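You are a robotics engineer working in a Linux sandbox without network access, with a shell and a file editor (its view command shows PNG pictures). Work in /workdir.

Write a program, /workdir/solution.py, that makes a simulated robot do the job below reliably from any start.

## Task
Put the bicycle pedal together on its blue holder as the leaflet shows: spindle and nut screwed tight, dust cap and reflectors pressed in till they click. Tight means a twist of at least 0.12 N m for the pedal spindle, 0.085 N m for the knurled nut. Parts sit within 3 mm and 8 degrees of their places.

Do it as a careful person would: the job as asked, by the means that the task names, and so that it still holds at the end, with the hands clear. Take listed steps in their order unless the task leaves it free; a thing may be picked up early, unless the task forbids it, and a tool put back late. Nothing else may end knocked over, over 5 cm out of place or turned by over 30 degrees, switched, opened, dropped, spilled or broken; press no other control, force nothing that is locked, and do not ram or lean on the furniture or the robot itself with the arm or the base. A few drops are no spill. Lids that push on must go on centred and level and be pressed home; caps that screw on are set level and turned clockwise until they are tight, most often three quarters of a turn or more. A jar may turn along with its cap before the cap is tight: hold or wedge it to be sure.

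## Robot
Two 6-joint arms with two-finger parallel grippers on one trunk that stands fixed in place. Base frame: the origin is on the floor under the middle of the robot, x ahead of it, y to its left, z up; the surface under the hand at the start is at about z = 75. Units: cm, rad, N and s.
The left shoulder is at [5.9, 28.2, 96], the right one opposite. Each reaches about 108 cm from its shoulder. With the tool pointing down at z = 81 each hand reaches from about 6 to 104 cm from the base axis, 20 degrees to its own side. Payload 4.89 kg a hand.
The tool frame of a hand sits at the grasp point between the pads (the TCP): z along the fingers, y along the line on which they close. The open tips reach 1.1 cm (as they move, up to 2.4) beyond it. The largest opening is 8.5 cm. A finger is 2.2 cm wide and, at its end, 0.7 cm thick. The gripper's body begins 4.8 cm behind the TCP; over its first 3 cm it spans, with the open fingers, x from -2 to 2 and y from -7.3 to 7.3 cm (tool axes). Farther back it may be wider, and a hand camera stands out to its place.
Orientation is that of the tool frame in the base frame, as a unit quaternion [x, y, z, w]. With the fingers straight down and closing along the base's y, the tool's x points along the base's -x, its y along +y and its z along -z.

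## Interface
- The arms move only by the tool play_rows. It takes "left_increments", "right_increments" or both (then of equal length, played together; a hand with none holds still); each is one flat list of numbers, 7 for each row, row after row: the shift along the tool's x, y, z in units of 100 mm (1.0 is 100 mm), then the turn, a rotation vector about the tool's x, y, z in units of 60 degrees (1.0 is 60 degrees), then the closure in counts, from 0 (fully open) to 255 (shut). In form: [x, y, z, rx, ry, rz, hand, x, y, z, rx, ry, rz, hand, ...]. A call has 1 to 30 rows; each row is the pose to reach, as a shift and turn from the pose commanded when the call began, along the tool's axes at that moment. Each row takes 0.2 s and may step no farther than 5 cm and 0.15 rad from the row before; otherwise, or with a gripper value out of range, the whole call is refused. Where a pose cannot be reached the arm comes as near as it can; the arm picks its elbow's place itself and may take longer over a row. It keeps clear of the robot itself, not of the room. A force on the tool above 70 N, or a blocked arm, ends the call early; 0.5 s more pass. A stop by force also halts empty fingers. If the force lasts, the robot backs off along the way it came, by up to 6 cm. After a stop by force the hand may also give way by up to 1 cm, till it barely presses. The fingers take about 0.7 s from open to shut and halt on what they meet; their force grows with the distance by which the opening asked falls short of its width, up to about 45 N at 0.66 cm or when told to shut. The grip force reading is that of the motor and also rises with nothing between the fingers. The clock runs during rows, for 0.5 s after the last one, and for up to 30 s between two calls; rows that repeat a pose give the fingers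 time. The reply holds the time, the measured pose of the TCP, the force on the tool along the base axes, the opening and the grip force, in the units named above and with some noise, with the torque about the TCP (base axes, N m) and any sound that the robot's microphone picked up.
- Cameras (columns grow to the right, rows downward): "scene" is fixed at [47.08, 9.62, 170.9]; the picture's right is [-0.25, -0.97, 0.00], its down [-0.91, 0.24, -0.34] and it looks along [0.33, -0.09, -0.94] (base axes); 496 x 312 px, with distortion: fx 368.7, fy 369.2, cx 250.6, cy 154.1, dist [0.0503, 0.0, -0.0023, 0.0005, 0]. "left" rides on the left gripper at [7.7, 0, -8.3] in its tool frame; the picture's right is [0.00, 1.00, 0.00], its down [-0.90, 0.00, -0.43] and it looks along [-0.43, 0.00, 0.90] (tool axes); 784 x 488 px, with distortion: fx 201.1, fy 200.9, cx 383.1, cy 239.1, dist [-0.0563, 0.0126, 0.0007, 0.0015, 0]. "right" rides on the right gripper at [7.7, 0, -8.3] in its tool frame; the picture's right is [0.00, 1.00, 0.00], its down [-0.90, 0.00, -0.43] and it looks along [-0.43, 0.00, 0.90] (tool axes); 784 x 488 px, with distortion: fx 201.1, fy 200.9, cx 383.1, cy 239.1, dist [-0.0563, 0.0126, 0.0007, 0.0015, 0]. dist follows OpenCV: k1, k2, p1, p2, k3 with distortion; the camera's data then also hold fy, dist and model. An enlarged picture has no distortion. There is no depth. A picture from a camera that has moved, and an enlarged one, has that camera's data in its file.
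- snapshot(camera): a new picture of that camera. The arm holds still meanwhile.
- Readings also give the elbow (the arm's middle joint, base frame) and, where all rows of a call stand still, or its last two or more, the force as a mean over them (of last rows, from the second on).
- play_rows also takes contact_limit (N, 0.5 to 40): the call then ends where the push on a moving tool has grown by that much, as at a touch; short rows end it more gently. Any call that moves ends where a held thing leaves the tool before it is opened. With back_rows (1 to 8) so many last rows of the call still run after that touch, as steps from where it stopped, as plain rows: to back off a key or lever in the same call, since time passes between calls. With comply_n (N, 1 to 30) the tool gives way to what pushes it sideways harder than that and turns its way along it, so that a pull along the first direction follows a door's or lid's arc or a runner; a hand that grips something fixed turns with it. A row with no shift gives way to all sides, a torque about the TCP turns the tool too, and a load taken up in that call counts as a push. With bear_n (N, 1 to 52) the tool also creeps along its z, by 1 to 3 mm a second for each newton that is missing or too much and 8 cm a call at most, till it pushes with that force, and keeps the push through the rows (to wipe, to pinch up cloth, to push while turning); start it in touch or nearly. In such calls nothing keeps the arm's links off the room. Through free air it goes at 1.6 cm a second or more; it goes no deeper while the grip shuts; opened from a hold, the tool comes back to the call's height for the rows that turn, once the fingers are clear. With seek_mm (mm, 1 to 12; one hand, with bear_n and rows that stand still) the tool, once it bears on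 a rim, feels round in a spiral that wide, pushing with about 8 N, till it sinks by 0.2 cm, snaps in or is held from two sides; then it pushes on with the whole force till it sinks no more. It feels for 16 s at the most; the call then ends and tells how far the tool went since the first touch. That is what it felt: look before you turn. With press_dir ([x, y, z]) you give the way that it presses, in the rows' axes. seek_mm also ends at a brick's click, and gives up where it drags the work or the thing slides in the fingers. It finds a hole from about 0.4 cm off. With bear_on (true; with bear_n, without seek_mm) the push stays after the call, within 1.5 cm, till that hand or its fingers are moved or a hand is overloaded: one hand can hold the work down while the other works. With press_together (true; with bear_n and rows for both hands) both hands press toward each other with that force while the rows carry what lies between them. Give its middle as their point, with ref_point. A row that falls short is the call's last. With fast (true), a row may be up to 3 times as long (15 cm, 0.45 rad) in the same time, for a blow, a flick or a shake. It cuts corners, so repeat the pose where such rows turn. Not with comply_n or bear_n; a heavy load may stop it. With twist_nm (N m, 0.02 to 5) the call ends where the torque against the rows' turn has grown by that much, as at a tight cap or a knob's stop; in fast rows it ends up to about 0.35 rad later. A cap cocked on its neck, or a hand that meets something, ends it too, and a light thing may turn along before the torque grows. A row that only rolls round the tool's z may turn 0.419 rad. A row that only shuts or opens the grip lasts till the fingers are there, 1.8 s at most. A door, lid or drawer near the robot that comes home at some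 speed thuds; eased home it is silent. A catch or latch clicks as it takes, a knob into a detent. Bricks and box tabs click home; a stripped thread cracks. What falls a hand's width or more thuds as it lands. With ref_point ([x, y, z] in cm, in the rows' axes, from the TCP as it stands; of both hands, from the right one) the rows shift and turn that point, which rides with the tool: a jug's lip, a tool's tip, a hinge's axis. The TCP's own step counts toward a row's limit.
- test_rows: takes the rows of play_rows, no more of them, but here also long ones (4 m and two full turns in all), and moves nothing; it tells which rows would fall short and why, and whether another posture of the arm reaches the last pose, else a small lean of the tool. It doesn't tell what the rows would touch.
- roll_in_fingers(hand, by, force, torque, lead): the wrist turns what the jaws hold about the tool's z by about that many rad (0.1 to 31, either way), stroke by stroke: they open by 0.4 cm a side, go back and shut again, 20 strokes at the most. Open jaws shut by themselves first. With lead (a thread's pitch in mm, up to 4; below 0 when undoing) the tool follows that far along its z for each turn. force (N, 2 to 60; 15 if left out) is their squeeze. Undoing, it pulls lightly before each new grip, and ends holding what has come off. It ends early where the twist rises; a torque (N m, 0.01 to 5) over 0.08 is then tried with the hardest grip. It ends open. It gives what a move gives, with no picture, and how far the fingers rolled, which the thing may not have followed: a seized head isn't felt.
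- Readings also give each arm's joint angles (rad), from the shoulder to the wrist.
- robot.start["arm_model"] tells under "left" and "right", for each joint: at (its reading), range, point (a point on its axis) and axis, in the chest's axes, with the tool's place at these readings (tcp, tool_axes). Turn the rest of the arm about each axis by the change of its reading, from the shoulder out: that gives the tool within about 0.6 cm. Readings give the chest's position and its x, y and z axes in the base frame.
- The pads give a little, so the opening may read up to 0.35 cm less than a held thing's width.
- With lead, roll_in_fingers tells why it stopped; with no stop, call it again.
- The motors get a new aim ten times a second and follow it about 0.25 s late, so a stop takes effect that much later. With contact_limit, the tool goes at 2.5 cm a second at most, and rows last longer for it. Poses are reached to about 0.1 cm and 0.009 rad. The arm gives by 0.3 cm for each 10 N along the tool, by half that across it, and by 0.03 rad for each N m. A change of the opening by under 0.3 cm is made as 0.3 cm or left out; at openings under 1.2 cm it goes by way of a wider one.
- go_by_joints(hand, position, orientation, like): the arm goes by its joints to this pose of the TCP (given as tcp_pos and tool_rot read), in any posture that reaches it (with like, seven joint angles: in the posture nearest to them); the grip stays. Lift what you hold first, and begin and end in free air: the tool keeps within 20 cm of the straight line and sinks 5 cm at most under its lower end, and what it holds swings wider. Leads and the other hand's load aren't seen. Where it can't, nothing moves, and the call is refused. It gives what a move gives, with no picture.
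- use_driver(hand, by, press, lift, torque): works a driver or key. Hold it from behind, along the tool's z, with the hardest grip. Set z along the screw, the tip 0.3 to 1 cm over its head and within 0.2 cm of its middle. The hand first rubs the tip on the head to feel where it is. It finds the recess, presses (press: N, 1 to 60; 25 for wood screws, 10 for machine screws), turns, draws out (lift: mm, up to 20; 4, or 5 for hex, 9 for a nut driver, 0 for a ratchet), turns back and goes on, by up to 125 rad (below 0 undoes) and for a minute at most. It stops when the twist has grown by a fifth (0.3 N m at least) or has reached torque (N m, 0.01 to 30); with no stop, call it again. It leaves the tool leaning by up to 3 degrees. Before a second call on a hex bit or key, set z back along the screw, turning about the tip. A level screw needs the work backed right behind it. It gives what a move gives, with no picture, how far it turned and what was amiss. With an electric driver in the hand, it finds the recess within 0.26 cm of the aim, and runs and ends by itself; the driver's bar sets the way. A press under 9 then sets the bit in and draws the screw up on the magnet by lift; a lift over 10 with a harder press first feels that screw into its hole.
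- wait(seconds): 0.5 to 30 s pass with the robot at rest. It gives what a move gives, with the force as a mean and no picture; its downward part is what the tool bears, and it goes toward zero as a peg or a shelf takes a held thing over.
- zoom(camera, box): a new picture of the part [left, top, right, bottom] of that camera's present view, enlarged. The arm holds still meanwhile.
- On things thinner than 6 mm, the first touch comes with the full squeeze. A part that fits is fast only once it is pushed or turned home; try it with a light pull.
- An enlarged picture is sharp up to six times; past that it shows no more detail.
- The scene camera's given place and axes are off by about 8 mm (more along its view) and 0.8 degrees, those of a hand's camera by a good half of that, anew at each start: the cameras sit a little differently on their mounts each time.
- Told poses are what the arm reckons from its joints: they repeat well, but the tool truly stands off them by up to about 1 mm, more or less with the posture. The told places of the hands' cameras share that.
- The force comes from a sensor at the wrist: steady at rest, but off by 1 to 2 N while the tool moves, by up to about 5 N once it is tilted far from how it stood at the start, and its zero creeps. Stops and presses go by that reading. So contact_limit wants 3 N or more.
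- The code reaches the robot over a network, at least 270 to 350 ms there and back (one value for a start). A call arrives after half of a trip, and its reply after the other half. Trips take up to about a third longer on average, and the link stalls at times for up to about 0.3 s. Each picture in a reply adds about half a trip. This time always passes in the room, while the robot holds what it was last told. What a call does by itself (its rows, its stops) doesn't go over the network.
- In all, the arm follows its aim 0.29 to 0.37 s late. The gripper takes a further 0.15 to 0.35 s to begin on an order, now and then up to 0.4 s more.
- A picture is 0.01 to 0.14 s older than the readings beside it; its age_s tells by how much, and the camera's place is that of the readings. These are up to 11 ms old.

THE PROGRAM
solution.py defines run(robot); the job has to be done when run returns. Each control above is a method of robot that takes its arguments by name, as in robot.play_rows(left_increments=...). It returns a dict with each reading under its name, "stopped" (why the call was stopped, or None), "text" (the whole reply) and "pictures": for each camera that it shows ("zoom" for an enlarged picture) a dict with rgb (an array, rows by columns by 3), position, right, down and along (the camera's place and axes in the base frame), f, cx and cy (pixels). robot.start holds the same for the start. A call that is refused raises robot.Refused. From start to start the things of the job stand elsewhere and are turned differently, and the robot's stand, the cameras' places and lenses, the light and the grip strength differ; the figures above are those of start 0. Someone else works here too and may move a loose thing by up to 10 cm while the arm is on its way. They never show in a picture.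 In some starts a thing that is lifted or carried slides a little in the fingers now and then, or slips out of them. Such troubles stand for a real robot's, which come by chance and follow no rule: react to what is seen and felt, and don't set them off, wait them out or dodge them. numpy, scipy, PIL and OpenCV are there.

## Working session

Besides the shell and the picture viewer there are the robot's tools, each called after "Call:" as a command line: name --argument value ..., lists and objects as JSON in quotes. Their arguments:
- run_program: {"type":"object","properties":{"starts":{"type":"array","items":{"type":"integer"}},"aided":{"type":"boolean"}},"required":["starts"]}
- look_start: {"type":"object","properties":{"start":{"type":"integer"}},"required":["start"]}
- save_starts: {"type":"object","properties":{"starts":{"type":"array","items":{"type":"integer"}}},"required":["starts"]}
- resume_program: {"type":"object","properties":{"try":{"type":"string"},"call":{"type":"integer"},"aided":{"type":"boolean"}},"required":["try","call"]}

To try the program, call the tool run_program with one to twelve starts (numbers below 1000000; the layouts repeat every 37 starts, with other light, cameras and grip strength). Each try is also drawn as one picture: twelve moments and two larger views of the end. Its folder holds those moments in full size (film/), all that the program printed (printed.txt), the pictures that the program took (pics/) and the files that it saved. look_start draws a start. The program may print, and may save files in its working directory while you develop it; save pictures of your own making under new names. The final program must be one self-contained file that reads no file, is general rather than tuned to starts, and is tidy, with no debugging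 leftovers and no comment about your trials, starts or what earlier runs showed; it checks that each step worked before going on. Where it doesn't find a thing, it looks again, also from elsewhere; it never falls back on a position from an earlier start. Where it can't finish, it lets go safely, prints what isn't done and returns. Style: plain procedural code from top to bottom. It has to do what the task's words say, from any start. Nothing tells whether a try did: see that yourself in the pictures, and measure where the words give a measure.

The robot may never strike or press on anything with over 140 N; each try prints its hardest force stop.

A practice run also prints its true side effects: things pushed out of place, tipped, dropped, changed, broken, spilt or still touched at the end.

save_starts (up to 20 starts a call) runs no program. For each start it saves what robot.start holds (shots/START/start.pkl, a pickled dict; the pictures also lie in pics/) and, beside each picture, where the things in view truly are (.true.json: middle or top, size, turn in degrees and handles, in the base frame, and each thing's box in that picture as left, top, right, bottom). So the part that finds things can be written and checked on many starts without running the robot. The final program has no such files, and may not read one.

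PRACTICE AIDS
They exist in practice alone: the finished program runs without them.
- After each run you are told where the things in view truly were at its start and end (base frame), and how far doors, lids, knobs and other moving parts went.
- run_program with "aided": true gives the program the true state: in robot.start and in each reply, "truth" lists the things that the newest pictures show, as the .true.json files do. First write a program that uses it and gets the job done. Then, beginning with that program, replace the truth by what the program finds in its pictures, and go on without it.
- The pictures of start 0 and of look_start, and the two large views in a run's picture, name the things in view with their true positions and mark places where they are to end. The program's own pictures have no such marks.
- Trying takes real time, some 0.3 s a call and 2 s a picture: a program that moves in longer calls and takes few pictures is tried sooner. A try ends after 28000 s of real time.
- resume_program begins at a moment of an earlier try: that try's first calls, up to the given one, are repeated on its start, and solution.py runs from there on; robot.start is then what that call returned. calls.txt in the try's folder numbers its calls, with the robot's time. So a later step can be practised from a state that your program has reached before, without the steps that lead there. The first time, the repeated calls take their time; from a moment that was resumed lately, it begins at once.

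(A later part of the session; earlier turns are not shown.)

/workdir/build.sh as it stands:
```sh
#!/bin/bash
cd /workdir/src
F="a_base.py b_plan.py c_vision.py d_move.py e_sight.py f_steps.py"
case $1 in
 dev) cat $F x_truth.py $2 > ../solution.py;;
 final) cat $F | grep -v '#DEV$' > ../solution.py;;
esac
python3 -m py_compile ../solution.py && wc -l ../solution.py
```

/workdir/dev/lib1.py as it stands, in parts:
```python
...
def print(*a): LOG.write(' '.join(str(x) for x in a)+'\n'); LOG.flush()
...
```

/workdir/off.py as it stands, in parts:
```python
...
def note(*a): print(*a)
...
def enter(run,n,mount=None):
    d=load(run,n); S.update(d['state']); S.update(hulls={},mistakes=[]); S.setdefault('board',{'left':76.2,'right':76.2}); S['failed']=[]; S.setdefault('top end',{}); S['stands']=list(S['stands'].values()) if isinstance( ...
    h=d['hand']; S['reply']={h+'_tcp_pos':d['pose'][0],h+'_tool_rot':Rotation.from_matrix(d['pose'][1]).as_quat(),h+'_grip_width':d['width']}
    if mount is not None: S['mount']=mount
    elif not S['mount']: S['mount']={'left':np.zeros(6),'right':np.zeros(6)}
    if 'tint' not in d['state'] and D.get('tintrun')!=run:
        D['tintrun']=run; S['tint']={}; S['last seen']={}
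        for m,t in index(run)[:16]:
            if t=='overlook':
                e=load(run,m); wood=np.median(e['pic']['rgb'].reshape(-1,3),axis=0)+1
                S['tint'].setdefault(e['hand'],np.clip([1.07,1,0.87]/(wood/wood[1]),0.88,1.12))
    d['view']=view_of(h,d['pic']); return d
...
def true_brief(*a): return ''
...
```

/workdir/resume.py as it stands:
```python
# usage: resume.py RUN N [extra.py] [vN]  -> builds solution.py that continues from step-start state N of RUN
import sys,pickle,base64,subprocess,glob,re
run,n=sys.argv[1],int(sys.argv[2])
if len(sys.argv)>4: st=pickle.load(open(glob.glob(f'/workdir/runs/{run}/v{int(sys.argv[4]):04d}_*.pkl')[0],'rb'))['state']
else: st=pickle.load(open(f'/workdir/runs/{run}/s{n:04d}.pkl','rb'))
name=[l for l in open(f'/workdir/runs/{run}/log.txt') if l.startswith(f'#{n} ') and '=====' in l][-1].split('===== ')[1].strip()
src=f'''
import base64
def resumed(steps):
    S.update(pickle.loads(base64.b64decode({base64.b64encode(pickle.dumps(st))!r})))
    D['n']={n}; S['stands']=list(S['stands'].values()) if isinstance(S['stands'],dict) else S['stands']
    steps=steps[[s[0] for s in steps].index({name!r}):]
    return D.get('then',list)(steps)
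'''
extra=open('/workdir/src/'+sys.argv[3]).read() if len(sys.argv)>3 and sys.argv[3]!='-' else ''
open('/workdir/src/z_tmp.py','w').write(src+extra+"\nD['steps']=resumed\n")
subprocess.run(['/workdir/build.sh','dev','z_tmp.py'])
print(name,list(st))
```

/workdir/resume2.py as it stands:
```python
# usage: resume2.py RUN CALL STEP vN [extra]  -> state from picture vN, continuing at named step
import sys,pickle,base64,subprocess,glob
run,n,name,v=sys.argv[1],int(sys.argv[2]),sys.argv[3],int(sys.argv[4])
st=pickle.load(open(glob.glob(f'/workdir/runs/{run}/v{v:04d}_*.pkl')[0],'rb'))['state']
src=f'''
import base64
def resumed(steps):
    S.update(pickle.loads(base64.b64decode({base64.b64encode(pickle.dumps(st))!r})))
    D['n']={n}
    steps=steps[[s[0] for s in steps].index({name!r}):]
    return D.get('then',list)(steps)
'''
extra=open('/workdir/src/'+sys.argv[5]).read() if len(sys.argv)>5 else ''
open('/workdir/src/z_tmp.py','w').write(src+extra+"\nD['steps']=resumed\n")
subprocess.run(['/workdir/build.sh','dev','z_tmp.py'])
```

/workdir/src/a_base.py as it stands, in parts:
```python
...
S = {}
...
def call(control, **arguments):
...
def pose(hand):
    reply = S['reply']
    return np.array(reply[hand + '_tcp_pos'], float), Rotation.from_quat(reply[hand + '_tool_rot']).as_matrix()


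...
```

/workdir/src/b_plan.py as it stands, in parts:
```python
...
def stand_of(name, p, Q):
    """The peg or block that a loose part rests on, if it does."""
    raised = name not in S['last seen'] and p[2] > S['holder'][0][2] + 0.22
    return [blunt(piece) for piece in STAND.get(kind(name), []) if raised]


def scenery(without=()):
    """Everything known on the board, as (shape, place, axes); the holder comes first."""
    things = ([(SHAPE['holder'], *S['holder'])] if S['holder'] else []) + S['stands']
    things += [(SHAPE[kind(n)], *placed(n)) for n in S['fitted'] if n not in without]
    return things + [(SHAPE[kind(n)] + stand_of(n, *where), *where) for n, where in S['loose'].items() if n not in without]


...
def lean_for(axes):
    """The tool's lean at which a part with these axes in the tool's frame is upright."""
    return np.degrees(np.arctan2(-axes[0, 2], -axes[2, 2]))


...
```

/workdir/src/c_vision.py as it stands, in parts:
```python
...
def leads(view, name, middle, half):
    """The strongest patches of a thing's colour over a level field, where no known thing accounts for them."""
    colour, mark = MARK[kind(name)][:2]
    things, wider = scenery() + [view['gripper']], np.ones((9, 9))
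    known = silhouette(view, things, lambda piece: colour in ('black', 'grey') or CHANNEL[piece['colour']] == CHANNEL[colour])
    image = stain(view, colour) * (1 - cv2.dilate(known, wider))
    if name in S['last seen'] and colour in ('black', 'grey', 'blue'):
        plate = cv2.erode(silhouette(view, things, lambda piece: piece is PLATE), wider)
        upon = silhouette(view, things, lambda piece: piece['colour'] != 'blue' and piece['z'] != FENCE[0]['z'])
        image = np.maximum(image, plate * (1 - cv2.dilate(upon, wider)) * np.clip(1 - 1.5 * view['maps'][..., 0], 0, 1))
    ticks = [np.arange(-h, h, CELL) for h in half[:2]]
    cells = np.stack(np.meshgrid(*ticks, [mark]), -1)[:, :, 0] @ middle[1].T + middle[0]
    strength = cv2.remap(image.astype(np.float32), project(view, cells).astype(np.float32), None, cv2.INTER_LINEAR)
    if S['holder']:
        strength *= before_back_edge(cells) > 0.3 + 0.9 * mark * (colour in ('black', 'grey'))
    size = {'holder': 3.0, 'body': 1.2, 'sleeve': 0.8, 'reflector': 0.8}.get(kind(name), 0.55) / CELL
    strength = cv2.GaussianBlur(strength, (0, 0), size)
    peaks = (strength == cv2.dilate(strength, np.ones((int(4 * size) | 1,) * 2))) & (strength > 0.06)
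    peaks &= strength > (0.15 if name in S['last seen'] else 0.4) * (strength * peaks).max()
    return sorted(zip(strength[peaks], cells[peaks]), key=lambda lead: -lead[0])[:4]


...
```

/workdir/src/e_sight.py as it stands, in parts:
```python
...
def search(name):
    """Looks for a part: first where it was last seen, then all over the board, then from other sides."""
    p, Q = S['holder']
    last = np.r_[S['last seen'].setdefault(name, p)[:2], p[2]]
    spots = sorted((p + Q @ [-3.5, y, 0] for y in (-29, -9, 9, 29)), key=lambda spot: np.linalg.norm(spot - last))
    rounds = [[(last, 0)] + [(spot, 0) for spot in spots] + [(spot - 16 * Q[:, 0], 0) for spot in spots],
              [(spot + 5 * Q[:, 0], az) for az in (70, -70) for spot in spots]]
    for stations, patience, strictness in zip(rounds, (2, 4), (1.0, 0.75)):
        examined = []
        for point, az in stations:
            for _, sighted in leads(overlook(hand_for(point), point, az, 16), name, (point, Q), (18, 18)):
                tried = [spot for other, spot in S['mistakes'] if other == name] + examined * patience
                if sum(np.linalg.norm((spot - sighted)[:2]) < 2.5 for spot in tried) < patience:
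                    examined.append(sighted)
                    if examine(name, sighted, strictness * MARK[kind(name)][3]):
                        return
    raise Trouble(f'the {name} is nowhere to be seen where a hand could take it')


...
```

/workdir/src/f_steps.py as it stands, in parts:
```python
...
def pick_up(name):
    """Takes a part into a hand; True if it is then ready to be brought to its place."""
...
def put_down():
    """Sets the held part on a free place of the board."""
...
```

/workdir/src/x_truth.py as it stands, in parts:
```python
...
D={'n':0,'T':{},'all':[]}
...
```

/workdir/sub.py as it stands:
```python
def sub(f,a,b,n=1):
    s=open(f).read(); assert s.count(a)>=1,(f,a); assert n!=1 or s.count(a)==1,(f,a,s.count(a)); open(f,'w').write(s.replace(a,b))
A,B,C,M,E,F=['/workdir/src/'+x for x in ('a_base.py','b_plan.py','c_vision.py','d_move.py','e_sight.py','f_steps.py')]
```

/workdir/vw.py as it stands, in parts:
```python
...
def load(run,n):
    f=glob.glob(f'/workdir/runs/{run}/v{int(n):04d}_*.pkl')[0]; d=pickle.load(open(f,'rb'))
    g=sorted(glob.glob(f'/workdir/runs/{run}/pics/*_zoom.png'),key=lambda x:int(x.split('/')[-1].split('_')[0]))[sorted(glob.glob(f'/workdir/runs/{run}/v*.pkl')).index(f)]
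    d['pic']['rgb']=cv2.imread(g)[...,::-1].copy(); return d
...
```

Call:
resume_program --try "036_start81" --call 832 --aided true

```text
start 81: the program ran to its end; ended at 2364 s after 84 calls; force stops 0; side effects: none; picture: runs/038_start81/film.png
truly, at the start (base frame, cm): seal ring middle [78.0, 31.0, 77.4], turned -90.0 degrees; large bearing middle [87.0, 38.0, 77.4], turned -90.0 degrees; spacer sleeve middle [92.2, 12.4, 78.7], turned 166.0 degrees; pedal body middle [96.1, -10.9, 79.2], turned 46.0 degrees; small bearing middle [78.0, -4.0, 77.4], turned -90.0 degrees; pedal spindle middle [87.0, 24.0, 82.0], turned -90.0 degrees; knurled nut middle [78.0, -12.0, 77.2], turned -90.0 degrees; dust cap middle [72.8, -13.4, 77.2], turned 50.0 degrees; pedal reflector middle [87.5, -21.0, 79.1], turned -90.0 degrees; pedal reflector middle [92.5, -21.0, 79.1], turned -90.0 degrees; pedal holder middle [84.0, 9.0, 78.0], turned -90.0 degrees; pedal project board middle [84.0, 9.0, 76.7], turned -90.0 degrees
truly, at the end (base frame, cm): pedal body middle [84.2, 8.8, 84.5], turned 89.0 degrees; pedal spindle middle [84.1, 8.9, 83.9], turned -55.0 degrees; dust cap middle [84.2, 8.8, 88.6], turned 49.0 degrees; pedal reflector middle [84.3, 13.2, 84.8], turned 90.0 degrees; pedal reflector middle [84.0, 4.4, 84.8], turned 89.0 degrees
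The pedal is assembled.
```

```bash
cd /workdir; grep -v '^#[0-9]* t=[0-9]* press r' runs/038_start81/log.txt | cut -c1-190 | sed 's/\(\.[0-9][0-9]\)[0-9]*/\1/g' | head -40
```

```text
#832 t=2136 ===== second reflector
#840 t=2155 pressed reflector 2 ('left', (-0.41), 0) -0.31 False
#843 t=2159 TURN OVER reflector 2 ('left', (-90.41), 50)
#847 t=2167 tower left 0.6 [84.08  8.92 76.25] -0.6 holder:[84.1, 8.9, 78.0] z76.2 y-90 t0
#847 t=2167 fitted body 0.27 [ 0.02 -0.09  5.3 ] 85.8 body:[84.2, 8.8, 84.5] z81.5 y90 t0
#847 t=2167 fitted body 0.27 [ 0.02 -0.09  5.3 ] 85.8 body:[84.2, 8.8, 84.5] z81.5 y90 t0
#851 t=2180 PUT DOWN reflector 2 (([73.22, 17.48, 79.25]), (-90.0), (-39.80))
#866 t=2211 examine reflector 2 0.41 [-10.89   9.57   0.42] tilt 90  err (([-0.07, -0.02,  0.16]), 90)
#866 t=2211 plan reflector 2 ('left', np.True_, 4.2, (-90.68), 45, ([0.9 , 0.  , 2.18]), (2.80)) [73.26 23.47 76.54]
#869 t=2245 sight reflector 2 l 0.40 err (([-0.01, -0.11,  0.04]), 90, (9.0)) 
#872 t=2249 sight reflector 2 l 0.15 err (([-0.2 , -0.1 ,  0.04]), 90, (9.0)) 
#881 t=2266 examine reflector 2 0.44 [-10.9    9.56   0.31] tilt 90  err (([-0.07, -0.04,  0.06]), 90)
#881 t=2266 plan reflector 2 ('left', np.True_, 4.2, (88.96), -45, ([-0.9 ,  0.  ,  2.18]), (2.80)) [73.27 23.45 76.54]
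#885 t=2306 sight reflector 2 l 0.66 err (([-0.01,  0.12,  0.04]), 90, (9.0)) 
#888 t=2309 sight reflector 2 l 0.62 err (([-0.05,  0.16,  0.04]), 90, (9.0)) 
#894 t=2324 held reflector 2 0.69 [-0.32 -0.04  0.32] true slide (([-0.17,  0.16, -0.04]), 0, (-0.0)) SLID
#894 t=2324    down 0.68 0.08
#895 t=2324 tower left 0.65 [84.06  8.89 76.25] -0.6 holder:[84.1, 8.9, 78.0] z76.2 y-90 t0
#895 t=2324 fitted body 0.33 [ 0.07 -0.05  5.3 ] 89.0 body:[84.2, 8.8, 84.5] z81.5 y89 t0
#895 t=2324 fitted body 0.33 [ 0.07 -0.05  5.3 ] 89.0 body:[84.2, 8.8, 84.5] z81.5 y89 t0
#897 t=2333 set reflector 2 False foot 7.56 enough 9.0 [0.8, -0.8, 1.7]
#901 t=2337 fitted reflector 2 0.26 [0.1  4.79 6.35] 89.2 reflector:[84.2, 13.3, 84.9] z82.4 y89 t0
#907 t=2352    text ['heard: snap']
#907 t=2352 pressed reflector 2 ('left', (-0.83), 0) -0.24 True
#910 t=2354    truth reflector:[84.3, 13.2, 84.8] z82.3 y90 t0 | reflector:[84.0, 4.4, 84.8] z82.3 y89 t0 | holder:[84.1, 8.9, 78.0] z76.2 y-90 t0
#910 t=2354 ===== last check of the body
#914 t=2359 tower left 0.87 [84.06  8.82 76.25] -0.5 holder:[84.1, 8.9, 78.0] z76.2 y-90 t0
#914 t=2359 fitted body 0.41 [ 0.   -0.02  5.3 ] 88.3 body:[84.2, 8.8, 84.5] z81.5 y89 t0
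#914 t=2359 body yaw error 1.2
#915 t=2359    truth reflector:[84.3, 13.2, 84.8] z82.3 y90 t0 | reflector:[84.0, 4.4, 84.8] z82.3 y89 t0 | holder:[84.1, 8.9, 78.0] z76.2 y-90 t0
```

```bash
cd /workdir; cat > src/z_flip.py <<'EOF'
_mount=mount
def flip(name):
    global TILTS,stopover
    t0,s0=TILTS,stopover
    TILTS=(50,55,60); 
    try:
        for _ in range(3):
            if pick_up(name): break
        TILTS=t0
        if S['held']:
            stopover=lambda axes:(0,-60)
            put_down()
    finally: TILTS,stopover=t0,s0
    call('snapshot',camera=S['busy']); note('FLIPPED',true_brief(name))
def mount(name,*a,**k):
    first=abs(S['robot'].start['right_tcp_pos'][0]-62.14)<0.05
    todo=D.setdefault('flips',['large bearing','nut'] if first else ['small bearing','nut'])
    if name in todo:
        todo.remove(name); flip(name)
    return _mount(name,*a,**k)
EOF
./build.sh dev z_flip.py
```

```text
1953 ../solution.py
```

Call:
run_program --starts '[0,4]' --aided true

```text
start 0: the program ran to its end; ended at 1027 s after 505 calls; force stops 0; side effects: none; picture: runs/039_start0/film.png
truly, at the start (base frame, cm): seal ring middle [78.0, 26.0, 77.4], turned -90.0 degrees; large bearing middle [87.0, 33.0, 77.4], turned -90.0 degrees; spacer sleeve middle [92.5, 2.4, 78.7], turned -162.0 degrees; pedal body middle [92.3, -15.6, 79.2], turned 86.0 degrees; small bearing middle [78.0, -9.0, 77.4], turned -90.0 degrees; pedal spindle middle [87.0, 19.0, 82.0], turned -90.0 degrees; knurled nut middle [78.0, -17.0, 77.2], turned -90.0 degrees; dust cap middle [75.7, -31.9, 77.2], turned -161.0 degrees; pedal reflector middle [87.5, -26.0, 79.1], turned -90.0 degrees; pedal reflector middle [92.5, -26.0, 79.1], turned -90.0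 degrees; pedal holder middle [84.0, 4.0, 78.0], turned -90.0 degrees; pedal project board middle [84.0, 4.0, 76.7], turned -90.0 degrees
truly, at the end (base frame, cm): pedal body middle [84.1, 4.0, 84.6], turned 91.0 degrees; pedal spindle middle [84.0, 4.1, 83.9], turned -60.0 degrees; dust cap middle [84.1, 4.1, 88.6], turned -161.0 degrees; pedal reflector middle [84.1, -0.4, 84.8], turned -91.0 degrees; pedal reflector middle [84.0, 8.5, 84.8], turned -89.0 degrees
truly, parts that move: garage door second panel turns from -150 (shut) to 150 (open) degrees: -0 at the start, -0 to -0 on the way, -0 at the end
The pedal is assembled.

start 4: the program ran to its end; ended at 1515 s after 673 calls; force stops 0; side effects: none; picture: runs/039_start4/film.png
truly, at the start (base frame, cm): seal ring middle [78.0, 26.0, 77.4], turned -90.0 degrees; large bearing middle [87.0, 33.0, 77.4], turned -90.0 degrees; spacer sleeve middle [92.8, 18.9, 78.7], turned 153.0 degrees; pedal body middle [96.1, -0.7, 79.2], turned -30.0 degrees; small bearing middle [78.0, -9.0, 77.4], turned -90.0 degrees; pedal spindle middle [87.0, 19.0, 82.0], turned -90.0 degrees; knurled nut middle [78.0, -17.0, 77.2], turned -90.0 degrees; dust cap middle [73.5, 1.0, 77.2], turned -106.0 degrees; pedal reflector middle [87.5, -26.0, 79.1], turned -90.0 degrees; pedal reflector middle [92.5, -26.0, 79.1], turned -90.0 degrees; pedal holder middle [84.0, 4.0, 78.0], turned -90.0 degrees; pedal project board middle [84.0, 4.0, 76.7], turned -90.0 degrees
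truly, at the end (base frame, cm): pedal body middle [84.2, 3.9, 84.5], turned -91.0 degrees; pedal spindle middle [84.1, 3.9, 83.9], turned -61.0 degrees; dust cap middle [84.2, 3.9, 88.6], turned -110.0 degrees; pedal reflector middle [84.1, -0.6, 84.8], turned -91.0 degrees; pedal reflector middle [84.2, 8.3, 84.8], turned -90.0 degrees
The pedal is assembled.
```

```bash
cd /workdir; for r in 039_start0 039_start4; do echo == $r; awk '/===== (large|small|nut)/{p=1} /===== (sleeve|dust)/{p=0} p' runs/$r/log.txt | grep -v 'tower \|fitted body\|sight \|   down\|twist -\?[0-9]* 0.0[0-7]\|twist -\?[0-9]* -0' | sed 's/ t=[0-9]*//; s/\(\.[0-9][0-9]\)[0-9]*/\1/g; s/the torque.*//' | cut -c1-150 | head -75; done
```

```text
== 039_start0
#140 ===== large bearing
#140 plan large bearing ('left', np.True_, 0.4, (-90.0), 50, ([0. , 0. , 1.9]), (3.40)) [87.   33.03 77.09]
#146 plan large bearing ('left', np.True_, 0.4, (0.0), 50, ([0. , 0. , 1.9]), (3.40)) [86.73 24.57 77.09]
#159 examine large bearing 0.75 [ 3.05 28.88  0.94] tilt 1  err (([-0.07,  0.07,  0.23]), 0)
#159 plan large bearing ('left', np.True_, 0.4, (0.0), 50, ([0. , 0. , 1.9]), (3.40)) [86.93 33.07 77.13]
#166 FLIPPED large bearing:[87.0, 33.0, 77.4] z77.0 y-90 t0
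#175 examine large bearing 0.75 [ 3.08 28.89  1.69] tilt 180  err (([-0.04,  0.07,  0.19]), 0)
#175 plan large bearing ('left', np.True_, 0.4, (0.0), 20, ([0. , 0. , 1.9]), (3.40)) [86.96 33.07 77.09]
#185 held large bearing 0.91 [-0.03  0.06  0.01] true slide (([0.03, 0.08, 0.07]), 0, (0.0)) 
#188 set large bearing False foot 5.77 enough 6.3 [-1.0, -0.2, 0.5]
#190 twisted in large bearing 5.1
#194 fitted large bearing 0.86 [0.02 0.01 5.24] 89.4 large bearing:[84.0, 4.1, 81.8] z81.4 y-96 t0
#199 press large bearing 22 -0.1
#200 press large bearing 32 -0.11
#201 press large bearing 42 -0.12
#202 press large bearing 50 -0.13
#202 pressed large bearing ('left', (0.0), 25) -0.13 False
#206    truth seal:[84.0, 4.0, 81.2] z81.0 y-99 t0 | large bearing:[84.0, 4.0, 81.8] z81.4 y-96 t0 | holder:[84.0, 4.1, 78.0] z76.2 y-90 t0
#243 ===== small bearing
#243 plan small bearing ('left', np.True_, 0.45, (0.0), 0, ([0., 0., 2.]), (3.00)) [77.94 -8.94 77.01]
#254 held small bearing 0.93 [-0.1   0.11  0.  ] true slide (([-0.08,  0.11,  0.  ]), 0, (0.0)) 
#257 set small bearing False foot 12.76 enough 12.84 [0.7, -0.2, 1.9]
#259 twisted in small bearing 12.29
#263 fitted small bearing 0.93 [-0.03 -0.   12.3 ] 89.6 small bearing:[84.0, 4.1, 88.9] z88.5 y-115 t1
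#268 press small bearing 22 1.17
#269 press small bearing 32 0.17
#270 press small bearing 42 -0.16
#271 press small bearing 50 -0.17
#271 pressed small bearing ('left', (0.0), 0) -0.17 False
#273    text ['stopped in row 1 (left hand): the held thing left the tool; the commanded pose is now the measured one']
#275    truth body:[84.0, 4.0, 84.5] z81.5 y90 t0 | small bearing:[84.1, 4.0, 87.5] z87.1 y-115 t0 | holder:[84.0, 4.1, 78.0] z76.2 y-90 t0
#275 ===== nut
#275 plan nut ('left', np.True_, 0.6, (0.0), 50, ([0., 0., 2.]), (2.90)) [ 77.89 -16.95  76.81]
#284 PUT DOWN nut (([73.21, 14.55, 78.91]), (-90.0), -60)
#291 FLIPPED nut:[73.3, 16.8, 77.1] z76.2 y180 t90
#300 examine nut 0.39 [-10.84  12.28   0.99] tilt 91  err (([-0.15,  0.06,  0.17]), 90)
#300 plan nut ('left', np.True_, 0.45, (-89.21), -50, ([-0.55,  0.  ,  1.83]), (2.90)) [73.15 17.29 77.11]
#312 examine nut 0.41 [-10.86  13.15   0.93] tilt 89  err (([-0.15,  0.06,  0.13]), 90)
#312 plan nut ('left', np.True_, 0.45, (-89.81), -50, ([-0.55,  0.  ,  1.83]), (2.90)) [73.14 17.29 77.11]
#322 held nut 0.20 [-0.25  0.    0.21] true slide (([-0.14, -0.08, -0.02]), 0, (-0.0)) 
#325 set nut False foot 12.47 enough 12.8 [-1.7, -0.3, -0.6]
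#327 twisted in nut 12.42
#330 fitted nut 0.14 [-0.03  0.01 12.57] 89.0 nut:[84.0, 4.1, 89.2] z88.8 y-104 t0
#335 fitted nut 0.53 [-0.07 -0.01 12.7 ] 89.1 nut:[84.0, 4.1, 89.2] z88.8 y-104 t0
#335 strokes nut ('left', 0, (90.0), (-150.0))
#341 stroke nut 0.67 None
#346 stroke nut 1.33 None
#351 stroke nut 2.0 None
#356 stroke nut 2.67 None
#361 stroke nut 3.34 None
#366 stroke nut 4.0 None
#371 stroke nut 4.67 None
#376 stroke nut 5.34 None
#380 stroke nut 5.83 stopped in row 11 (left hand): 
#388 twist 85 0.14 1.72
#394 twist 80 0.15 1.72
#400 pressed nut ('left', (0.0), 0) -0.07 False
#402    truth small bearing:[84.1, 4.1, 87.5] z87.1 y-115 t0 | nut:[84.0, 4.1, 88.5] z88.1 y-47 t0 | holder:[84.0, 4.1, 78.0] z76.2 y-90 t0
== 039_start4
#170 ===== large bearing
#170 plan large bearing ('left', np.True_, 0.4, (0.0), 20, ([0. , 0. , 1.9]), (3.40)) [86.92 32.94 77.19]
#180 held large bearing 0.86 [ 0.09 -0.08 -0.03] true slide (([ 0.04, -0.08,  0.03]), 0, (-0.0)) 
#183 set large bearing False foot 5.8 enough 6.3 [-1.1, -0.9, -1.8]
#185 twisted in large bearing 5.24
#189 fitted large bearing 0.86 [0.   0.01 5.72] 89.6 large bearing:[84.0, 4.0, 82.3] z81.9 y-96 t0
#194 press large bearing 22 0.46
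#195 press large bearing 32 -0.07
#196 press large bearing 42 -0.08
#197 press large bearing 50 -0.09
#197 pressed large bearing ('left', (0.0), 25) -0.09 False
#200    text ['stopped in row 1 (left hand): the held thing left the tool; the commanded pose is now the measured one']
#201    truth seal:[84.1, 3.9, 81.2] z81.0 y-107 t0 | large bearing:[84.1, 3.9, 81.8] z81.4 y-96 t0 | holder:[84.0, 3.9, 78.0] z76.2 y-90 t0
#236 ===== small bearing
#236 plan small bearing ('left', np.True_, 0.45, (0.0), 50, ([0., 0., 2.]), (3.00)) [78.07 -8.99 77.05]
#251 examine small bearing 0.79 [ -6.06 -12.98   1.65] tilt 179  err (([-0.02,  0.  ,  0.24]), 0)
#251 plan small bearing ('left', np.True_, 0.45, (30.0), 50, ([0., 0., 2.]), (3.00)) [77.98 -9.   77.14]
#258 PUT DOWN small bearing (([73.13, 17.79, 79.  ]), (90.0), -60)
#265 FLIPPED None
#274 examine small bearing 0.83 [-11.03  13.14   0.05] tilt 1  err None
#274 plan small bearing ('left', np.True_, 0.45, (0.0), 0, ([0., 0., 2.]), (3.00)) [73.02 17.11 76.39]
#284 held small bearing 0.91 [ 0.02 -0.08 -0.  ] true slide (([-0.65, -0.32,  0.67]), 179, (0.0)) SLID
#287 set small bearing False foot 12.72 enough 12.84 [0.1, -0.6, -0.8]
#289 twisted in small bearing 11.44
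#293 fitted small bearing 0.89 [ 0.06 -0.05 11.36] 89.6 small bearing:[84.1, 3.9, 88.0] z87.6 y10 t180
#298 press small bearing 22 -0.07
#299 press small bearing 32 -0.08
#300 press small bearing 42 -0.1
#301 press small bearing 50 -0.12
#301 pressed small bearing ('left', (0.0), 0) -0.12 False
#305    truth body:[84.1, 3.9, 84.5] z81.5 y-87 t0 | small bearing:[84.1, 3.9, 87.5] z87.1 y10 t180 | holder:[84.1, 3.9, 78.0] z76.2 y-90 t0
#305 ===== nut
#305 plan nut ('left', np.True_, 0.6, (0.0), 50, ([0., 0., 2.]), (2.90)) [ 78.01 -16.93  76.85]
#322 examine nut 0.21 [-14.94  -0.07   0.63] tilt 97  err (([-9.36, 20.82, -0.23]), 0)
#328 examine nut 0.12 [  5.83 -17.3    1.69] tilt 78 leans err (([11.83,  4.03,  0.97]), 0)
#334 examine nut 0.61 [ -5.92 -20.89   1.24] tilt 178  err (([ 0.12,  0.01, -0.01]), 0)
#334 plan nut ('right', np.True_, 0.6, (30.0), 50, ([0., 0., 2.]), (2.90)) [ 78.12 -16.99  76.66]
#337 plan nut ('right', np.True_, 0.6, (30.0), 50, ([0.55, 0.  , 1.83]), (2.90)) [ 78.97 -16.51  76.66]
#345 FLIPPED nut:[78.0, -17.0, 77.2] z76.8 y-90 t0
#354 examine nut 0.19 [-15.18  -1.36   0.44] tilt 75 leans err (([-8.9 , 19.86, -0.26]), 0)
#360 examine nut 0.13 [  5.97 -16.48   1.41] tilt 78 leans err (([11.93,  4.  ,  0.69]), 0)
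#384 examine nut 0.39 [-17.54   0.44   0.63] tilt 82  err (([-11.1 ,  21.35,  -0.13]), 0)
#384 plan nut ('left', np.True_, 0.45, (0.32), -40, ([-0.3 ,  0.  ,  1.58]), (2.90)) [66.47  4.34 76.97]
#402 examine nut 0.29 [-17.59  -5.82   0.39] tilt 83  err (([-11.14,  15.08,  -0.37]), 0)
#408 examine nut 0.28 [-17.82   6.07   1.97] tilt 83  err (([-11.37,  26.96,   1.21]), 0)
#416 examine nut 0.17 [-15.95   4.8    0.65] tilt 80 leans err (([-9.5 , 25.7 , -0.09]), 0)
#425 examine nut 0.12 [  5.96 -17.29   1.56] tilt 78 leans err (([11.91,  4.04,  0.83]), 0)
#431 examine nut 0.29 [-16.89   5.83   2.46] tilt 97  err (([-11.3 ,  26.74,   1.59]), 0)
#449 examine nut 0.54 [ -5.93 -20.89   1.28] tilt 178  err (([0.1 , 0.02, 0.03]), 0)
#449 plan nut ('right', np.True_, 0.6, (0.0), 6, ([0., 0., 2.]), (2.90)) [ 78.1  -16.98  76.7 ]
#459 held nut 0.61 [ 0.01  0.02 -0.  ] true slide (([-0.  ,  0.01, -0.01]), 1, (0.0)) 
#462 set nut False foot 12.77 enough 12.8 [-0.1, 0.0, 0.2]
#464 twisted in nut 12.46
#468 fitted nut 0.53 [-0.05  0.02 12.73] 89.4 nut:[84.1, 3.9, 89.3] z88.8 y-104 t0
#468 strokes nut ('left', 0, (90.0), (-150.0))
#477 stroke nut 0.67 None
#482 stroke nut 1.33 None
#487 stroke nut 2.0 None
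#492 stroke nut 2.67 None
#497 stroke nut 3.34 None
#502 stroke nut 4.0 None
#507 stroke nut 4.67 None
#512 stroke nut 5.34 None
#517 stroke nut 5.92 stopped in row 12 (left hand): 
#525 twist 85 0.16 1.67
#531 twist 80 0.16 1.67
#537 pressed nut ('left', (0.0), 0) -0.04 False
#539    truth small bearing:[84.1, 3.9, 87.6] z87.1 y10 t180 | nut:[84.1, 3.9, 88.5] z88.1 y-83 t0 | holder:[84.1, 3.9, 78.0] z76.2 y-90 t0
```

```bash
cd /workdir; uptime; ps aux --sort=-%cpu | head -5 | cut -c1-150; df -h /workdir | tail -1; du -sh runs; grep -n "stands" src/[a-f]_*.py off.py resume*.py | cut -c1-170; ls -l --time-style=full-iso runs/039_start0/v0003* runs/039_start0/log.txt runs/039_start4/v0003* runs/039_start4/log.txt runs/039_start0/film.png runs/039_start4/film.png| awk '{print $7,$9}'; grep -h 'twisted in small' runs/0[23]*/log.txt | awk '{print $NF}' | sort -n | tr '\n' ' '
```

```text
 03:48:18 up 1 day,  2:05,  0 users,  load average: 0.00, 0.05, 0.10
USER       PID %CPU %MEM    VSZ   RSS TTY      STAT START   TIME COMMAND
root         1  0.2  0.3  67416 14492 ?        S<Ll  2026   4:23 /process_api --firecracker-init --addr 0.0.0.0:2024 --max-ws-buffer-size 32768 --bloc
root     12829  0.2  0.0      0     0 ?        I    02:30   0:11 [kdamond.0]
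root     13134  0.0  0.0      0     0 ?        I    03:23   0:00 [kworker/1:2-virtio_vsock]
/dev/vda        252G  5.9G   76G   8% /
4.3G	runs
src/a_base.py:55:# Each shape stands on the origin of its own frame, with z up.
src/a_base.py:90:# The board's half length, half width and thickness, and how far behind its middle the leaflet stands.
src/b_plan.py:83:    things = ([(SHAPE['holder'], *S['holder'])] if S['holder'] else []) + S['stands']
src/b_plan.py:89:    """Height maps of the board and what stands on it, widened by a narrow and by a roomy margin."""
src/b_plan.py:168:# For each part: how far from its foot it is taken when it stands and when it has fallen, that point's place
src/f_steps.py:21:        S['stands'].append((stand_of(name, p, Q), p, Q))
src/f_steps.py:304:    """Turns the open jaws back around what stands between them."""
src/f_steps.py:493:    S.update(robot=robot, reply=robot.start, gap={'left': 8.5, 'right': 8.5}, stands=[], loose={}, fitted={},
off.py:13:    d=load(run,n); S.update(d['state']); S.update(hulls={},mistakes=[]); S.setdefault('board',{'left':76.2,'right':76.2}); S['failed']=[]; S.setdefault('top end
resume.py:11:    D['n']={n}; S['stands']=list(S['stands'].values()) if isinstance(S['stands'],dict) else S['stands']
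00:00:00.000000000 runs/039_start0/film.png
03:32:26.115803862 runs/039_start0/log.txt
03:04:08.874842201 runs/039_start0/v0003_overlook.pkl
00:00:00.000000000 runs/039_start4/film.png
03:45:12.339836180 runs/039_start4/log.txt
03:04:09.014919491 runs/039_start4/v0003_overlook.pkl
11.15 11.18 11.27 11.29 11.31 11.41 11.44 11.56 11.89 11.96 12.09 12.12 12.12 12.14 12.15 12.17 12.2 12.2 12.21 12.24 12.26 12.27 12.29 12.29 12.29 12.29 12.31 12.32 12.34 12.36 12.37 12.38 12.43 12.45 12.46 
```

```bash
cd /workdir; python3 - <<'EOF'
from sub import *
sub(B,"if S['holder'] else []) + S['stands']\n","if S['holder'] else []) + list(S['stands'].values())\n")
sub(F,"        S['stands'].append((stand_of(name, p, Q), p, Q))\n","        S['stands'][name] = stand_of(name, p, Q), p, Q\n")
sub(F,"stands=[], loose","stands={}, loose")
sub(C,"    things, wider = scenery() + [view['gripper']], np.ones((9, 9))\n","""    things = [thing for thing in scenery() if thing is not S['stands'].get(name)] + [view['gripper']]
    wider = np.ones((9, 9))
""")
sub(E,'''    """Looks for a part: first where it was last seen, then all over the board, then from other sides."""''','''    """Looks for a part: where it was last seen, all over the board, from other sides, then on the table around."""''')
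sub(E,'''              [(spot + 5 * Q[:, 0], az) for az in (70, -70) for spot in spots]]
    for stations, patience, strictness in zip(rounds, (2, 4), (1.0, 0.75)):''','''              [(spot + 5 * Q[:, 0], az) for az in (70, -70) for spot in spots],
              [(p + Q @ [x, y, 0], 0) for x, y in ((-10, 55), (-36, 30), (-36, 5), (-36, -25), (-10, -55))]]
    for stations, patience, strictness in zip(rounds, (2, 4, 2), (1.0, 0.75, 1.0)):''')
EOF
sed -i "s/S\['stands'\]=list(S\['stands'\].values()) if isinstance(S.get('stands'),dict) else S.get('stands') or \[\]/S['stands']=dict(enumerate(S['stands'])) if isinstance(S.get('stands'),list) else S.get('stands') or {}/" off.py
sed -i "s/S\['stands'\]=list(S\['stands'\].values()) if isinstance(S\['stands'\],dict) else S\['stands'\]/S['stands']=dict(enumerate(S['stands'])) if isinstance(S['stands'],list) else S['stands']/" resume.py
sed -i "s/    D\['n'\]={n}$/    D['n']={n}; S['stands']=dict(enumerate(S['stands'])) if isinstance(S['stands'],list) else S['stands']/" resume2.py
grep -n "stands" off.py resume.py resume2.py | cut -c1-60; cat t18.py | head -30; head -c 600 runs/039_start0/printed.txt; python3 -c "
import pickle;d=pickle.load(open('shots/'+__import__('os').listdir('shots')[0]+'/start.pkl','rb'));print(d.keys())"; ls shots | tr '\n' ' '
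```

```text
off.py:13:    d=load(run,n); S.update(d['state']); S.update(
resume.py:11:    D['n']={n}; S['stands']=dict(enumerate(S['s
resume2.py:9:    D['n']={n}; S['stands']=dict(enumerate(S['s
from off import *
import time
for run,n,name in (('035_start79',575,'reflector 2'),('034_start56',258,'large bearing'),('035_start77',243,'sleeve')):
    ds=[enter(run,m) for m in (n-4,n-2,n)]; t=truths(ds[-1],name); t=min(t,key=lambda t:t['centre'][2])
    sc,p,Q=make_out([d['view'] for d in ds],name,np.array(t['centre']))
    S['loose'][name]=settled(ds[0]['hand'],name,p-0.1*UP,Q) or (p-0.1*UP,Q)
    t0=time.time(); print(run,sc,p-S['holder'][0],plan_drag(name),time.time()-t0)
The pedal is assembled.
dict_keys(['stopped', 'text', 'time_s', 'left_tcp_pos', 'left_tool_rot', 'left_force', 'left_moment', 'left_grip_width', 'left_grasp_force', 'left_joint angles', 'left_elbow', 'right_tcp_pos', 'right_tool_rot', 'right_force', 'right_moment', 'right_grip_width', 'right_grasp_force', 'right_joint angles', 'right_elbow', 'chest position', 'chest axes', 'pictures', 'arm_model'])
0 1 10 11 12 13 14 15 16 17 18 19 2 3 4 5 6 7 8 9 
```

```bash
cd /workdir; cat > src/z_mix.py <<'EOF'
import os,re,fcntl
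def my_index():
    m=re.search(r'start(\d+)',os.getcwd())
    if m: return int(m.group(1))%37
    with open('/tmp/z_count','a+') as f:
        fcntl.flock(f,fcntl.LOCK_EX); f.seek(0); n=len(f.read()); f.write('x'); return n
CONF=[dict(flip=['nut']),dict(flip=['large bearing','nut']),dict(drop={'sleeve':1,'cap':1},drag=['sleeve','cap']),dict(drop={'reflector 1':1,'large bearing':1},drag=['reflector 1','large bearing']),
      dict(drop={'sleeve':2,'seal':1}),dict(drop={'sleeve':2,'seal':1}),dict(drop={'large bearing':1,'small bearing':1,'nut':1}),dict(drop={'large bearing':1,'small bearing':1,'nut':1}),
      dict(drop={'reflector 1':1,'reflector 2':1}),dict(drop={'reflector 1':1,'reflector 2':1}),dict(drop={'reflector 1':1,'reflector 2':1}),dict(drop={'cap':1,'body':1,'spindle':1})]
_survey=survey
def survey():
    D.update(drop={},flip=[],drag=[]); c=CONF[my_index()%len(CONF)]; D.update(c); note('CONF',os.getcwd(),c); _survey()
_plan_carry=plan_carry
def plan_carry(name):
    if name in D['drag'] and name in S['last seen'] and D['drop'].get(name,0)==0:
        D['drag'].remove(name); return None
    return _plan_carry(name)
_mount2=mount
def flip(name):
    global TILTS,stopover,still_there
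    t0,s0,st=TILTS,stopover,still_there
    for _ in range(3):
        if pick_up(name): break
    put_down(); search(name)
    TILTS=(45,50); still_there=lambda *a:True
    try:
        for _ in range(3):
            if pick_up(name): break
        TILTS=t0
        if S['held']:
            hand,_,foot,axes=S['held']; stopover=lambda axes:(0,lean_for(axes)-(90 if name=='nut' else 108))
            put_down(); S['top end'][name]=-(pose(hand)[1]@axes[:,2])
    finally: TILTS,stopover,still_there=t0,s0,st
    call('snapshot',camera=S['busy']); note('FLIPPED',true_brief(name))
def mount(name,*a,**k):
    if name in D['flip']:
        D['flip'].remove(name); flip(name)
    return _mount2(name,*a,**k)
EOF
rm -f /tmp/z_count; cat src/z_slip.py src/z_mix.py > src/z_slip2.py; ./build.sh dev z_slip2.py
```

```text
1998 ../solution.py
```

Call:
run_program --starts '[111,112,113,114,115,116,117,118,119,120,121,122]' --aided true

```text
start 111: the program ran to its end; ended at 1737 s after 873 calls; force stops 0; side effects: none; picture: runs/040_start111/film.png
truly, at the start (base frame, cm): seal ring middle [78.0, 26.0, 77.4], turned -90.0 degrees; large bearing middle [87.0, 33.0, 77.4], turned -90.0 degrees; spacer sleeve middle [92.5, 2.4, 78.7], turned -162.0 degrees; pedal body middle [92.3, -15.6, 79.2], turned 86.0 degrees; small bearing middle [78.0, -9.0, 77.4], turned -90.0 degrees; pedal spindle middle [87.0, 19.0, 82.0], turned -90.0 degrees; knurled nut middle [78.0, -17.0, 77.2], turned -90.0 degrees; dust cap middle [75.7, -31.9, 77.2], turned -161.0 degrees; pedal reflector middle [87.5, -26.0, 79.1], turned -90.0 degrees; pedal reflector middle [92.5, -26.0, 79.1], turned -90.0 degrees
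truly, at the end (base frame, cm): pedal body middle [84.0, 4.0, 84.5], turned 89.0 degrees; small bearing middle [84.0, 4.0, 87.5], turned -126.0 degrees; pedal spindle middle [84.0, 4.0, 83.9], turned -55.0 degrees; knurled nut middle [83.9, 4.0, 88.4], turned -104.0 degrees; dust cap middle [75.7, -31.9, 77.2], turned -161.0 degrees; pedal reflector middle [87.5, -26.0, 79.1], turned -90.0 degrees; pedal reflector middle [92.5, -26.0, 79.1], turned -90.0 degrees
Stopped: the nut is not tight. Not done: nut, dust cap, body in line, first reflector, second reflector, last check of the body.

start 112: the program ran to its end; ended at 2450 s after 1104 calls; force stops 0; side effects: none; picture: runs/040_start112/film.png
truly, at the start (base frame, cm): seal ring middle [83.0, 31.0, 77.4], turned -90.0 degrees; large bearing middle [92.0, 38.0, 77.4], turned -90.0 degrees; spacer sleeve middle [84.3, 27.7, 78.7], turned 144.0 degrees; pedal body middle [92.6, -12.3, 79.2], turned 86.0 degrees; small bearing middle [83.0, -4.0, 77.4], turned -90.0 degrees; pedal spindle middle [92.0, 24.0, 82.0], turned -90.0 degrees; knurled nut middle [83.0, -12.0, 77.2], turned -90.0 degrees; dust cap middle [74.1, -4.9, 77.2], turned -22.0 degrees; pedal reflector middle [92.5, -21.0, 79.1], turned -90.0 degrees; pedal reflector middle [97.5, -21.0, 79.1], turned -90.0 degrees
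truly, at the end (base frame, cm): pedal body middle [89.0, 9.0, 84.5], turned 82.0 degrees; small bearing middle [89.0, 9.0, 87.5], turned -114.0 degrees; pedal spindle middle [89.0, 9.0, 83.9], turned -79.0 degrees; knurled nut middle [89.0, 9.1, 88.4], turned -18.0 degrees; dust cap middle [74.1, -4.9, 77.2], turned -22.0 degrees; pedal reflector middle [92.5, -21.0, 79.1], turned -90.0 degrees; pedal reflector middle [97.5, -21.0, 79.1], turned -90.0 degrees
Stopped: the nut is not tight. Not done: nut, dust cap, body in line, first reflector, second reflector, last check of the body.

start 113: the program ran to its end; ended at 1792 s after 494 calls; force stops 0; side effects: none; picture: runs/040_start113/film.png
truly, at the start (base frame, cm): seal ring middle [78.0, 26.0, 77.4], turned -90.0 degrees; large bearing middle [87.0, 33.0, 77.4], turned -90.0 degrees; spacer sleeve middle [96.1, 0.6, 78.7], turned 126.0 degrees; pedal body middle [99.9, -12.2, 79.2], turned 108.0 degrees; small bearing middle [78.0, -9.0, 77.4], turned -90.0 degrees; pedal spindle middle [87.0, 19.0, 82.0], turned -90.0 degrees; knurled nut middle [78.0, -17.0, 77.2], turned -90.0 degrees; dust cap middle [72.1, 4.4, 77.2], turned -85.0 degrees; pedal reflector middle [87.5, -26.0, 79.1], turned -90.0 degrees; pedal reflector middle [92.5, -26.0, 79.1], turned -90.0 degrees; pedal holder middle [84.0, 4.0, 78.0], turned -90.0 degrees; pedal project board middle [84.0, 4.0, 76.7], turned -90.0 degrees
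truly, at the end (base frame, cm): seal ring middle [84.1, 4.0, 81.2], turned -90.0 degrees; large bearing middle [84.1, 4.0, 81.8], turned -115.0 degrees; spacer sleeve middle [84.1, 4.0, 84.7], turned -54.0 degrees; pedal body middle [102.9, -11.9, 78.1], turned 93.0 degrees; small bearing middle [78.0, -9.0, 77.4], turned -90.0 degrees; pedal spindle middle [84.1, 4.0, 83.9], turned -59.0 degrees; knurled nut middle [78.0, -17.0, 77.2], turned -90.0 degrees; dust cap middle [72.1, 4.4, 77.2], turned -85.0 degrees; pedal reflector middle [87.5, -26.0, 79.1], turned -90.0 degrees; pedal reflector middle [92.5, -26.0, 79.1], turned -90.0 degrees
truly, parts that move: garage door second panel turns from -150 (shut) to 150 (open) degrees: -0 at the start, -0 to -0 on the way, -0 at the end
Stopped: the body is nowhere to be seen where a hand could take it. Not done: body, small bearing, nut, dust cap, body in line, first reflector, second reflector, last check of the body.

start 114: the program ran to its end; ended at 1119 s after 527 calls; force stops 0; side effects: none; picture: runs/040_start114/film.png
truly, at the start (base frame, cm): seal ring middle [78.0, 26.0, 77.4], turned -90.0 degrees; large bearing middle [87.0, 33.0, 77.4], turned -90.0 degrees; spacer sleeve middle [94.1, 1.2, 78.7], turned 174.0 degrees; pedal body middle [99.2, 8.5, 79.2], turned 67.0 degrees; small bearing middle [78.0, -9.0, 77.4], turned -90.0 degrees; pedal spindle middle [87.0, 19.0, 82.0], turned -90.0 degrees; knurled nut middle [78.0, -17.0, 77.2], turned -90.0 degrees; dust cap middle [73.5, -29.4, 77.2], turned -33.0 degrees; pedal reflector middle [87.5, -26.0, 79.1], turned -90.0 degrees; pedal reflector middle [92.5, -26.0, 79.1], turned -90.0 degrees
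truly, at the end (base frame, cm): pedal body middle [84.0, 4.0, 84.5], turned 89.0 degrees; pedal spindle middle [84.0, 4.0, 83.9], turned -61.0 degrees; dust cap middle [84.0, 4.0, 88.6], turned -22.0 degrees; pedal reflector middle [84.0, -0.5, 84.8], turned 89.0 degrees; pedal reflector middle [84.1, 8.4, 84.8], turned -91.0 degrees
The pedal is assembled.

start 115: the program ran to its end; ended at 2232 s after 887 calls; force stops 0; side effects: none; picture: runs/040_start115/film.png
truly, at the start (base frame, cm): seal ring middle [78.0, 26.0, 77.4], turned -90.0 degrees; large bearing middle [87.0, 33.0, 77.4], turned -90.0 degrees; spacer sleeve middle [92.8, 18.9, 78.7], turned 153.0 degrees; pedal body middle [96.1, -0.7, 79.2], turned -30.0 degrees; small bearing middle [78.0, -9.0, 77.4], turned -90.0 degrees; pedal spindle middle [87.0, 19.0, 82.0], turned -90.0 degrees; knurled nut middle [78.0, -17.0, 77.2], turned -90.0 degrees; dust cap middle [73.5, 1.0, 77.2], turned -106.0 degrees; pedal reflector middle [87.5, -26.0, 79.1], turned -90.0 degrees; pedal reflector middle [92.5, -26.0, 79.1], turned -90.0 degrees
truly, at the end (base frame, cm): pedal body middle [84.0, 4.0, 84.5], turned -88.0 degrees; pedal spindle middle [84.0, 4.0, 83.9], turned -73.0 degrees; dust cap middle [84.0, 4.0, 88.6], turned -114.0 degrees; pedal reflector middle [84.1, -0.4, 84.8], turned -89.0 degrees; pedal reflector middle [83.9, 8.5, 84.8], turned -87.0 degrees
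The pedal is assembled.

start 116: the program ran to its end; ended at 1163 s after 530 calls; force stops 0; side effects: none; picture: runs/040_start116/film.png
truly, at the start (base frame, cm): seal ring middle [78.0, 31.0, 77.4], turned -90.0 degrees; large bearing middle [87.0, 38.0, 77.4], turned -90.0 degrees; spacer sleeve middle [94.5, 8.6, 78.7], turned 35.0 degrees; pedal body middle [92.9, -3.0, 79.2], turned -20.0 degrees; small bearing middle [78.0, -4.0, 77.4], turned -90.0 degrees; pedal spindle middle [87.0, 24.0, 82.0], turned -90.0 degrees; knurled nut middle [78.0, -12.0, 77.2], turned -90.0 degrees; dust cap middle [69.2, -16.7, 77.2], turned 97.0 degrees; pedal reflector middle [87.5, -21.0, 79.1], turned -90.0 degrees; pedal reflector middle [92.5, -21.0, 79.1], turned -90.0 degrees; pedal holder middle [84.0, 9.0, 78.0], turned -90.0 degrees; pedal project board middle [84.0, 9.0, 76.7], turned -90.0 degrees
truly, at the end (base frame, cm): pedal body middle [84.2, 9.0, 84.5], turned -92.0 degrees; pedal spindle middle [84.1, 9.0, 83.9], turned -60.0 degrees; dust cap middle [84.2, 9.0, 88.6], turned 97.0 degrees; pedal reflector middle [84.3, 13.5, 84.8], turned -91.0 degrees; pedal reflector middle [84.0, 4.6, 84.8], turned -93.0 degrees
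The pedal is assembled.

start 117: the simulator could not run this start; take another

start 118: the program ran to its end; ended at 3496 s after 1095 calls; force stops 0; side effects: none; picture: runs/040_start118/film.png
truly, at the start (base frame, cm): seal ring middle [78.0, 31.0, 77.4], turned -90.0 degrees; large bearing middle [87.0, 38.0, 77.4], turned -90.0 degrees; spacer sleeve middle [92.2, 12.4, 78.7], turned 166.0 degrees; pedal body middle [96.1, -10.9, 79.2], turned 46.0 degrees; small bearing middle [78.0, -4.0, 77.4], turned -90.0 degrees; pedal spindle middle [87.0, 24.0, 82.0], turned -90.0 degrees; knurled nut middle [78.0, -12.0, 77.2], turned -90.0 degrees; dust cap middle [72.8, -13.4, 77.2], turned 50.0 degrees; pedal reflector middle [87.5, -21.0, 79.1], turned -90.0 degrees; pedal reflector middle [92.5, -21.0, 79.1], turned -90.0 degrees
truly, at the end (base frame, cm): pedal body middle [84.1, 8.9, 84.5], turned 93.0 degrees; small bearing middle [84.1, 8.9, 87.5], turned -170.0 degrees; pedal spindle middle [84.1, 8.9, 83.9], turned -54.0 degrees; knurled nut middle [82.3, 6.7, 78.6], turned 163.0 degrees; dust cap middle [72.8, -13.4, 77.2], turned 50.0 degrees; pedal reflector middle [87.5, -21.0, 79.1], turned -90.0 degrees; pedal reflector middle [92.5, -21.0, 79.1], turned -90.0 degrees
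Stopped: the nut is nowhere to be seen where a hand could take it. Not done: nut, dust cap, body in line, first reflector, second reflector, last check of the body.

start 119: the simulator could not run this start; take another

start 120: the simulator could not run this start; take another

start 121: the simulator could not run this start; take another

start 122: the program ran to its end; ended at 1196 s after 549 calls; force stops 0; side effects: none; picture: runs/040_start122/film.png
truly, at the start (base frame, cm): seal ring middle [78.0, 21.0, 77.4], turned -90.0 degrees; large bearing middle [87.0, 28.0, 77.4], turned -90.0 degrees; spacer sleeve middle [97.7, -10.2, 78.7], turned -68.0 degrees; pedal body middle [89.5, -22.8, 79.2], turned 31.0 degrees; small bearing middle [78.0, -14.0, 77.4], turned -90.0 degrees; pedal spindle middle [87.0, 14.0, 82.0], turned -90.0 degrees; knurled nut middle [78.0, -22.0, 77.2], turned -90.0 degrees; dust cap middle [76.7, -37.7, 77.2], turned -129.0 degrees; pedal reflector middle [87.5, -31.0, 79.1], turned -90.0 degrees; pedal reflector middle [92.5, -31.0, 79.1], turned -90.0 degrees
truly, at the end (base frame, cm): pedal body middle [84.1, -1.0, 84.5], turned 87.0 degrees; pedal spindle middle [84.1, -1.0, 83.9], turned -67.0 degrees; dust cap middle [84.1, -1.0, 88.6], turned -153.0 degrees; pedal reflector middle [83.9, -5.5, 84.8], turned -93.0 degrees; pedal reflector middle [84.4, 3.4, 84.8], turned -93.0 degrees
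The pedal is assembled.
```

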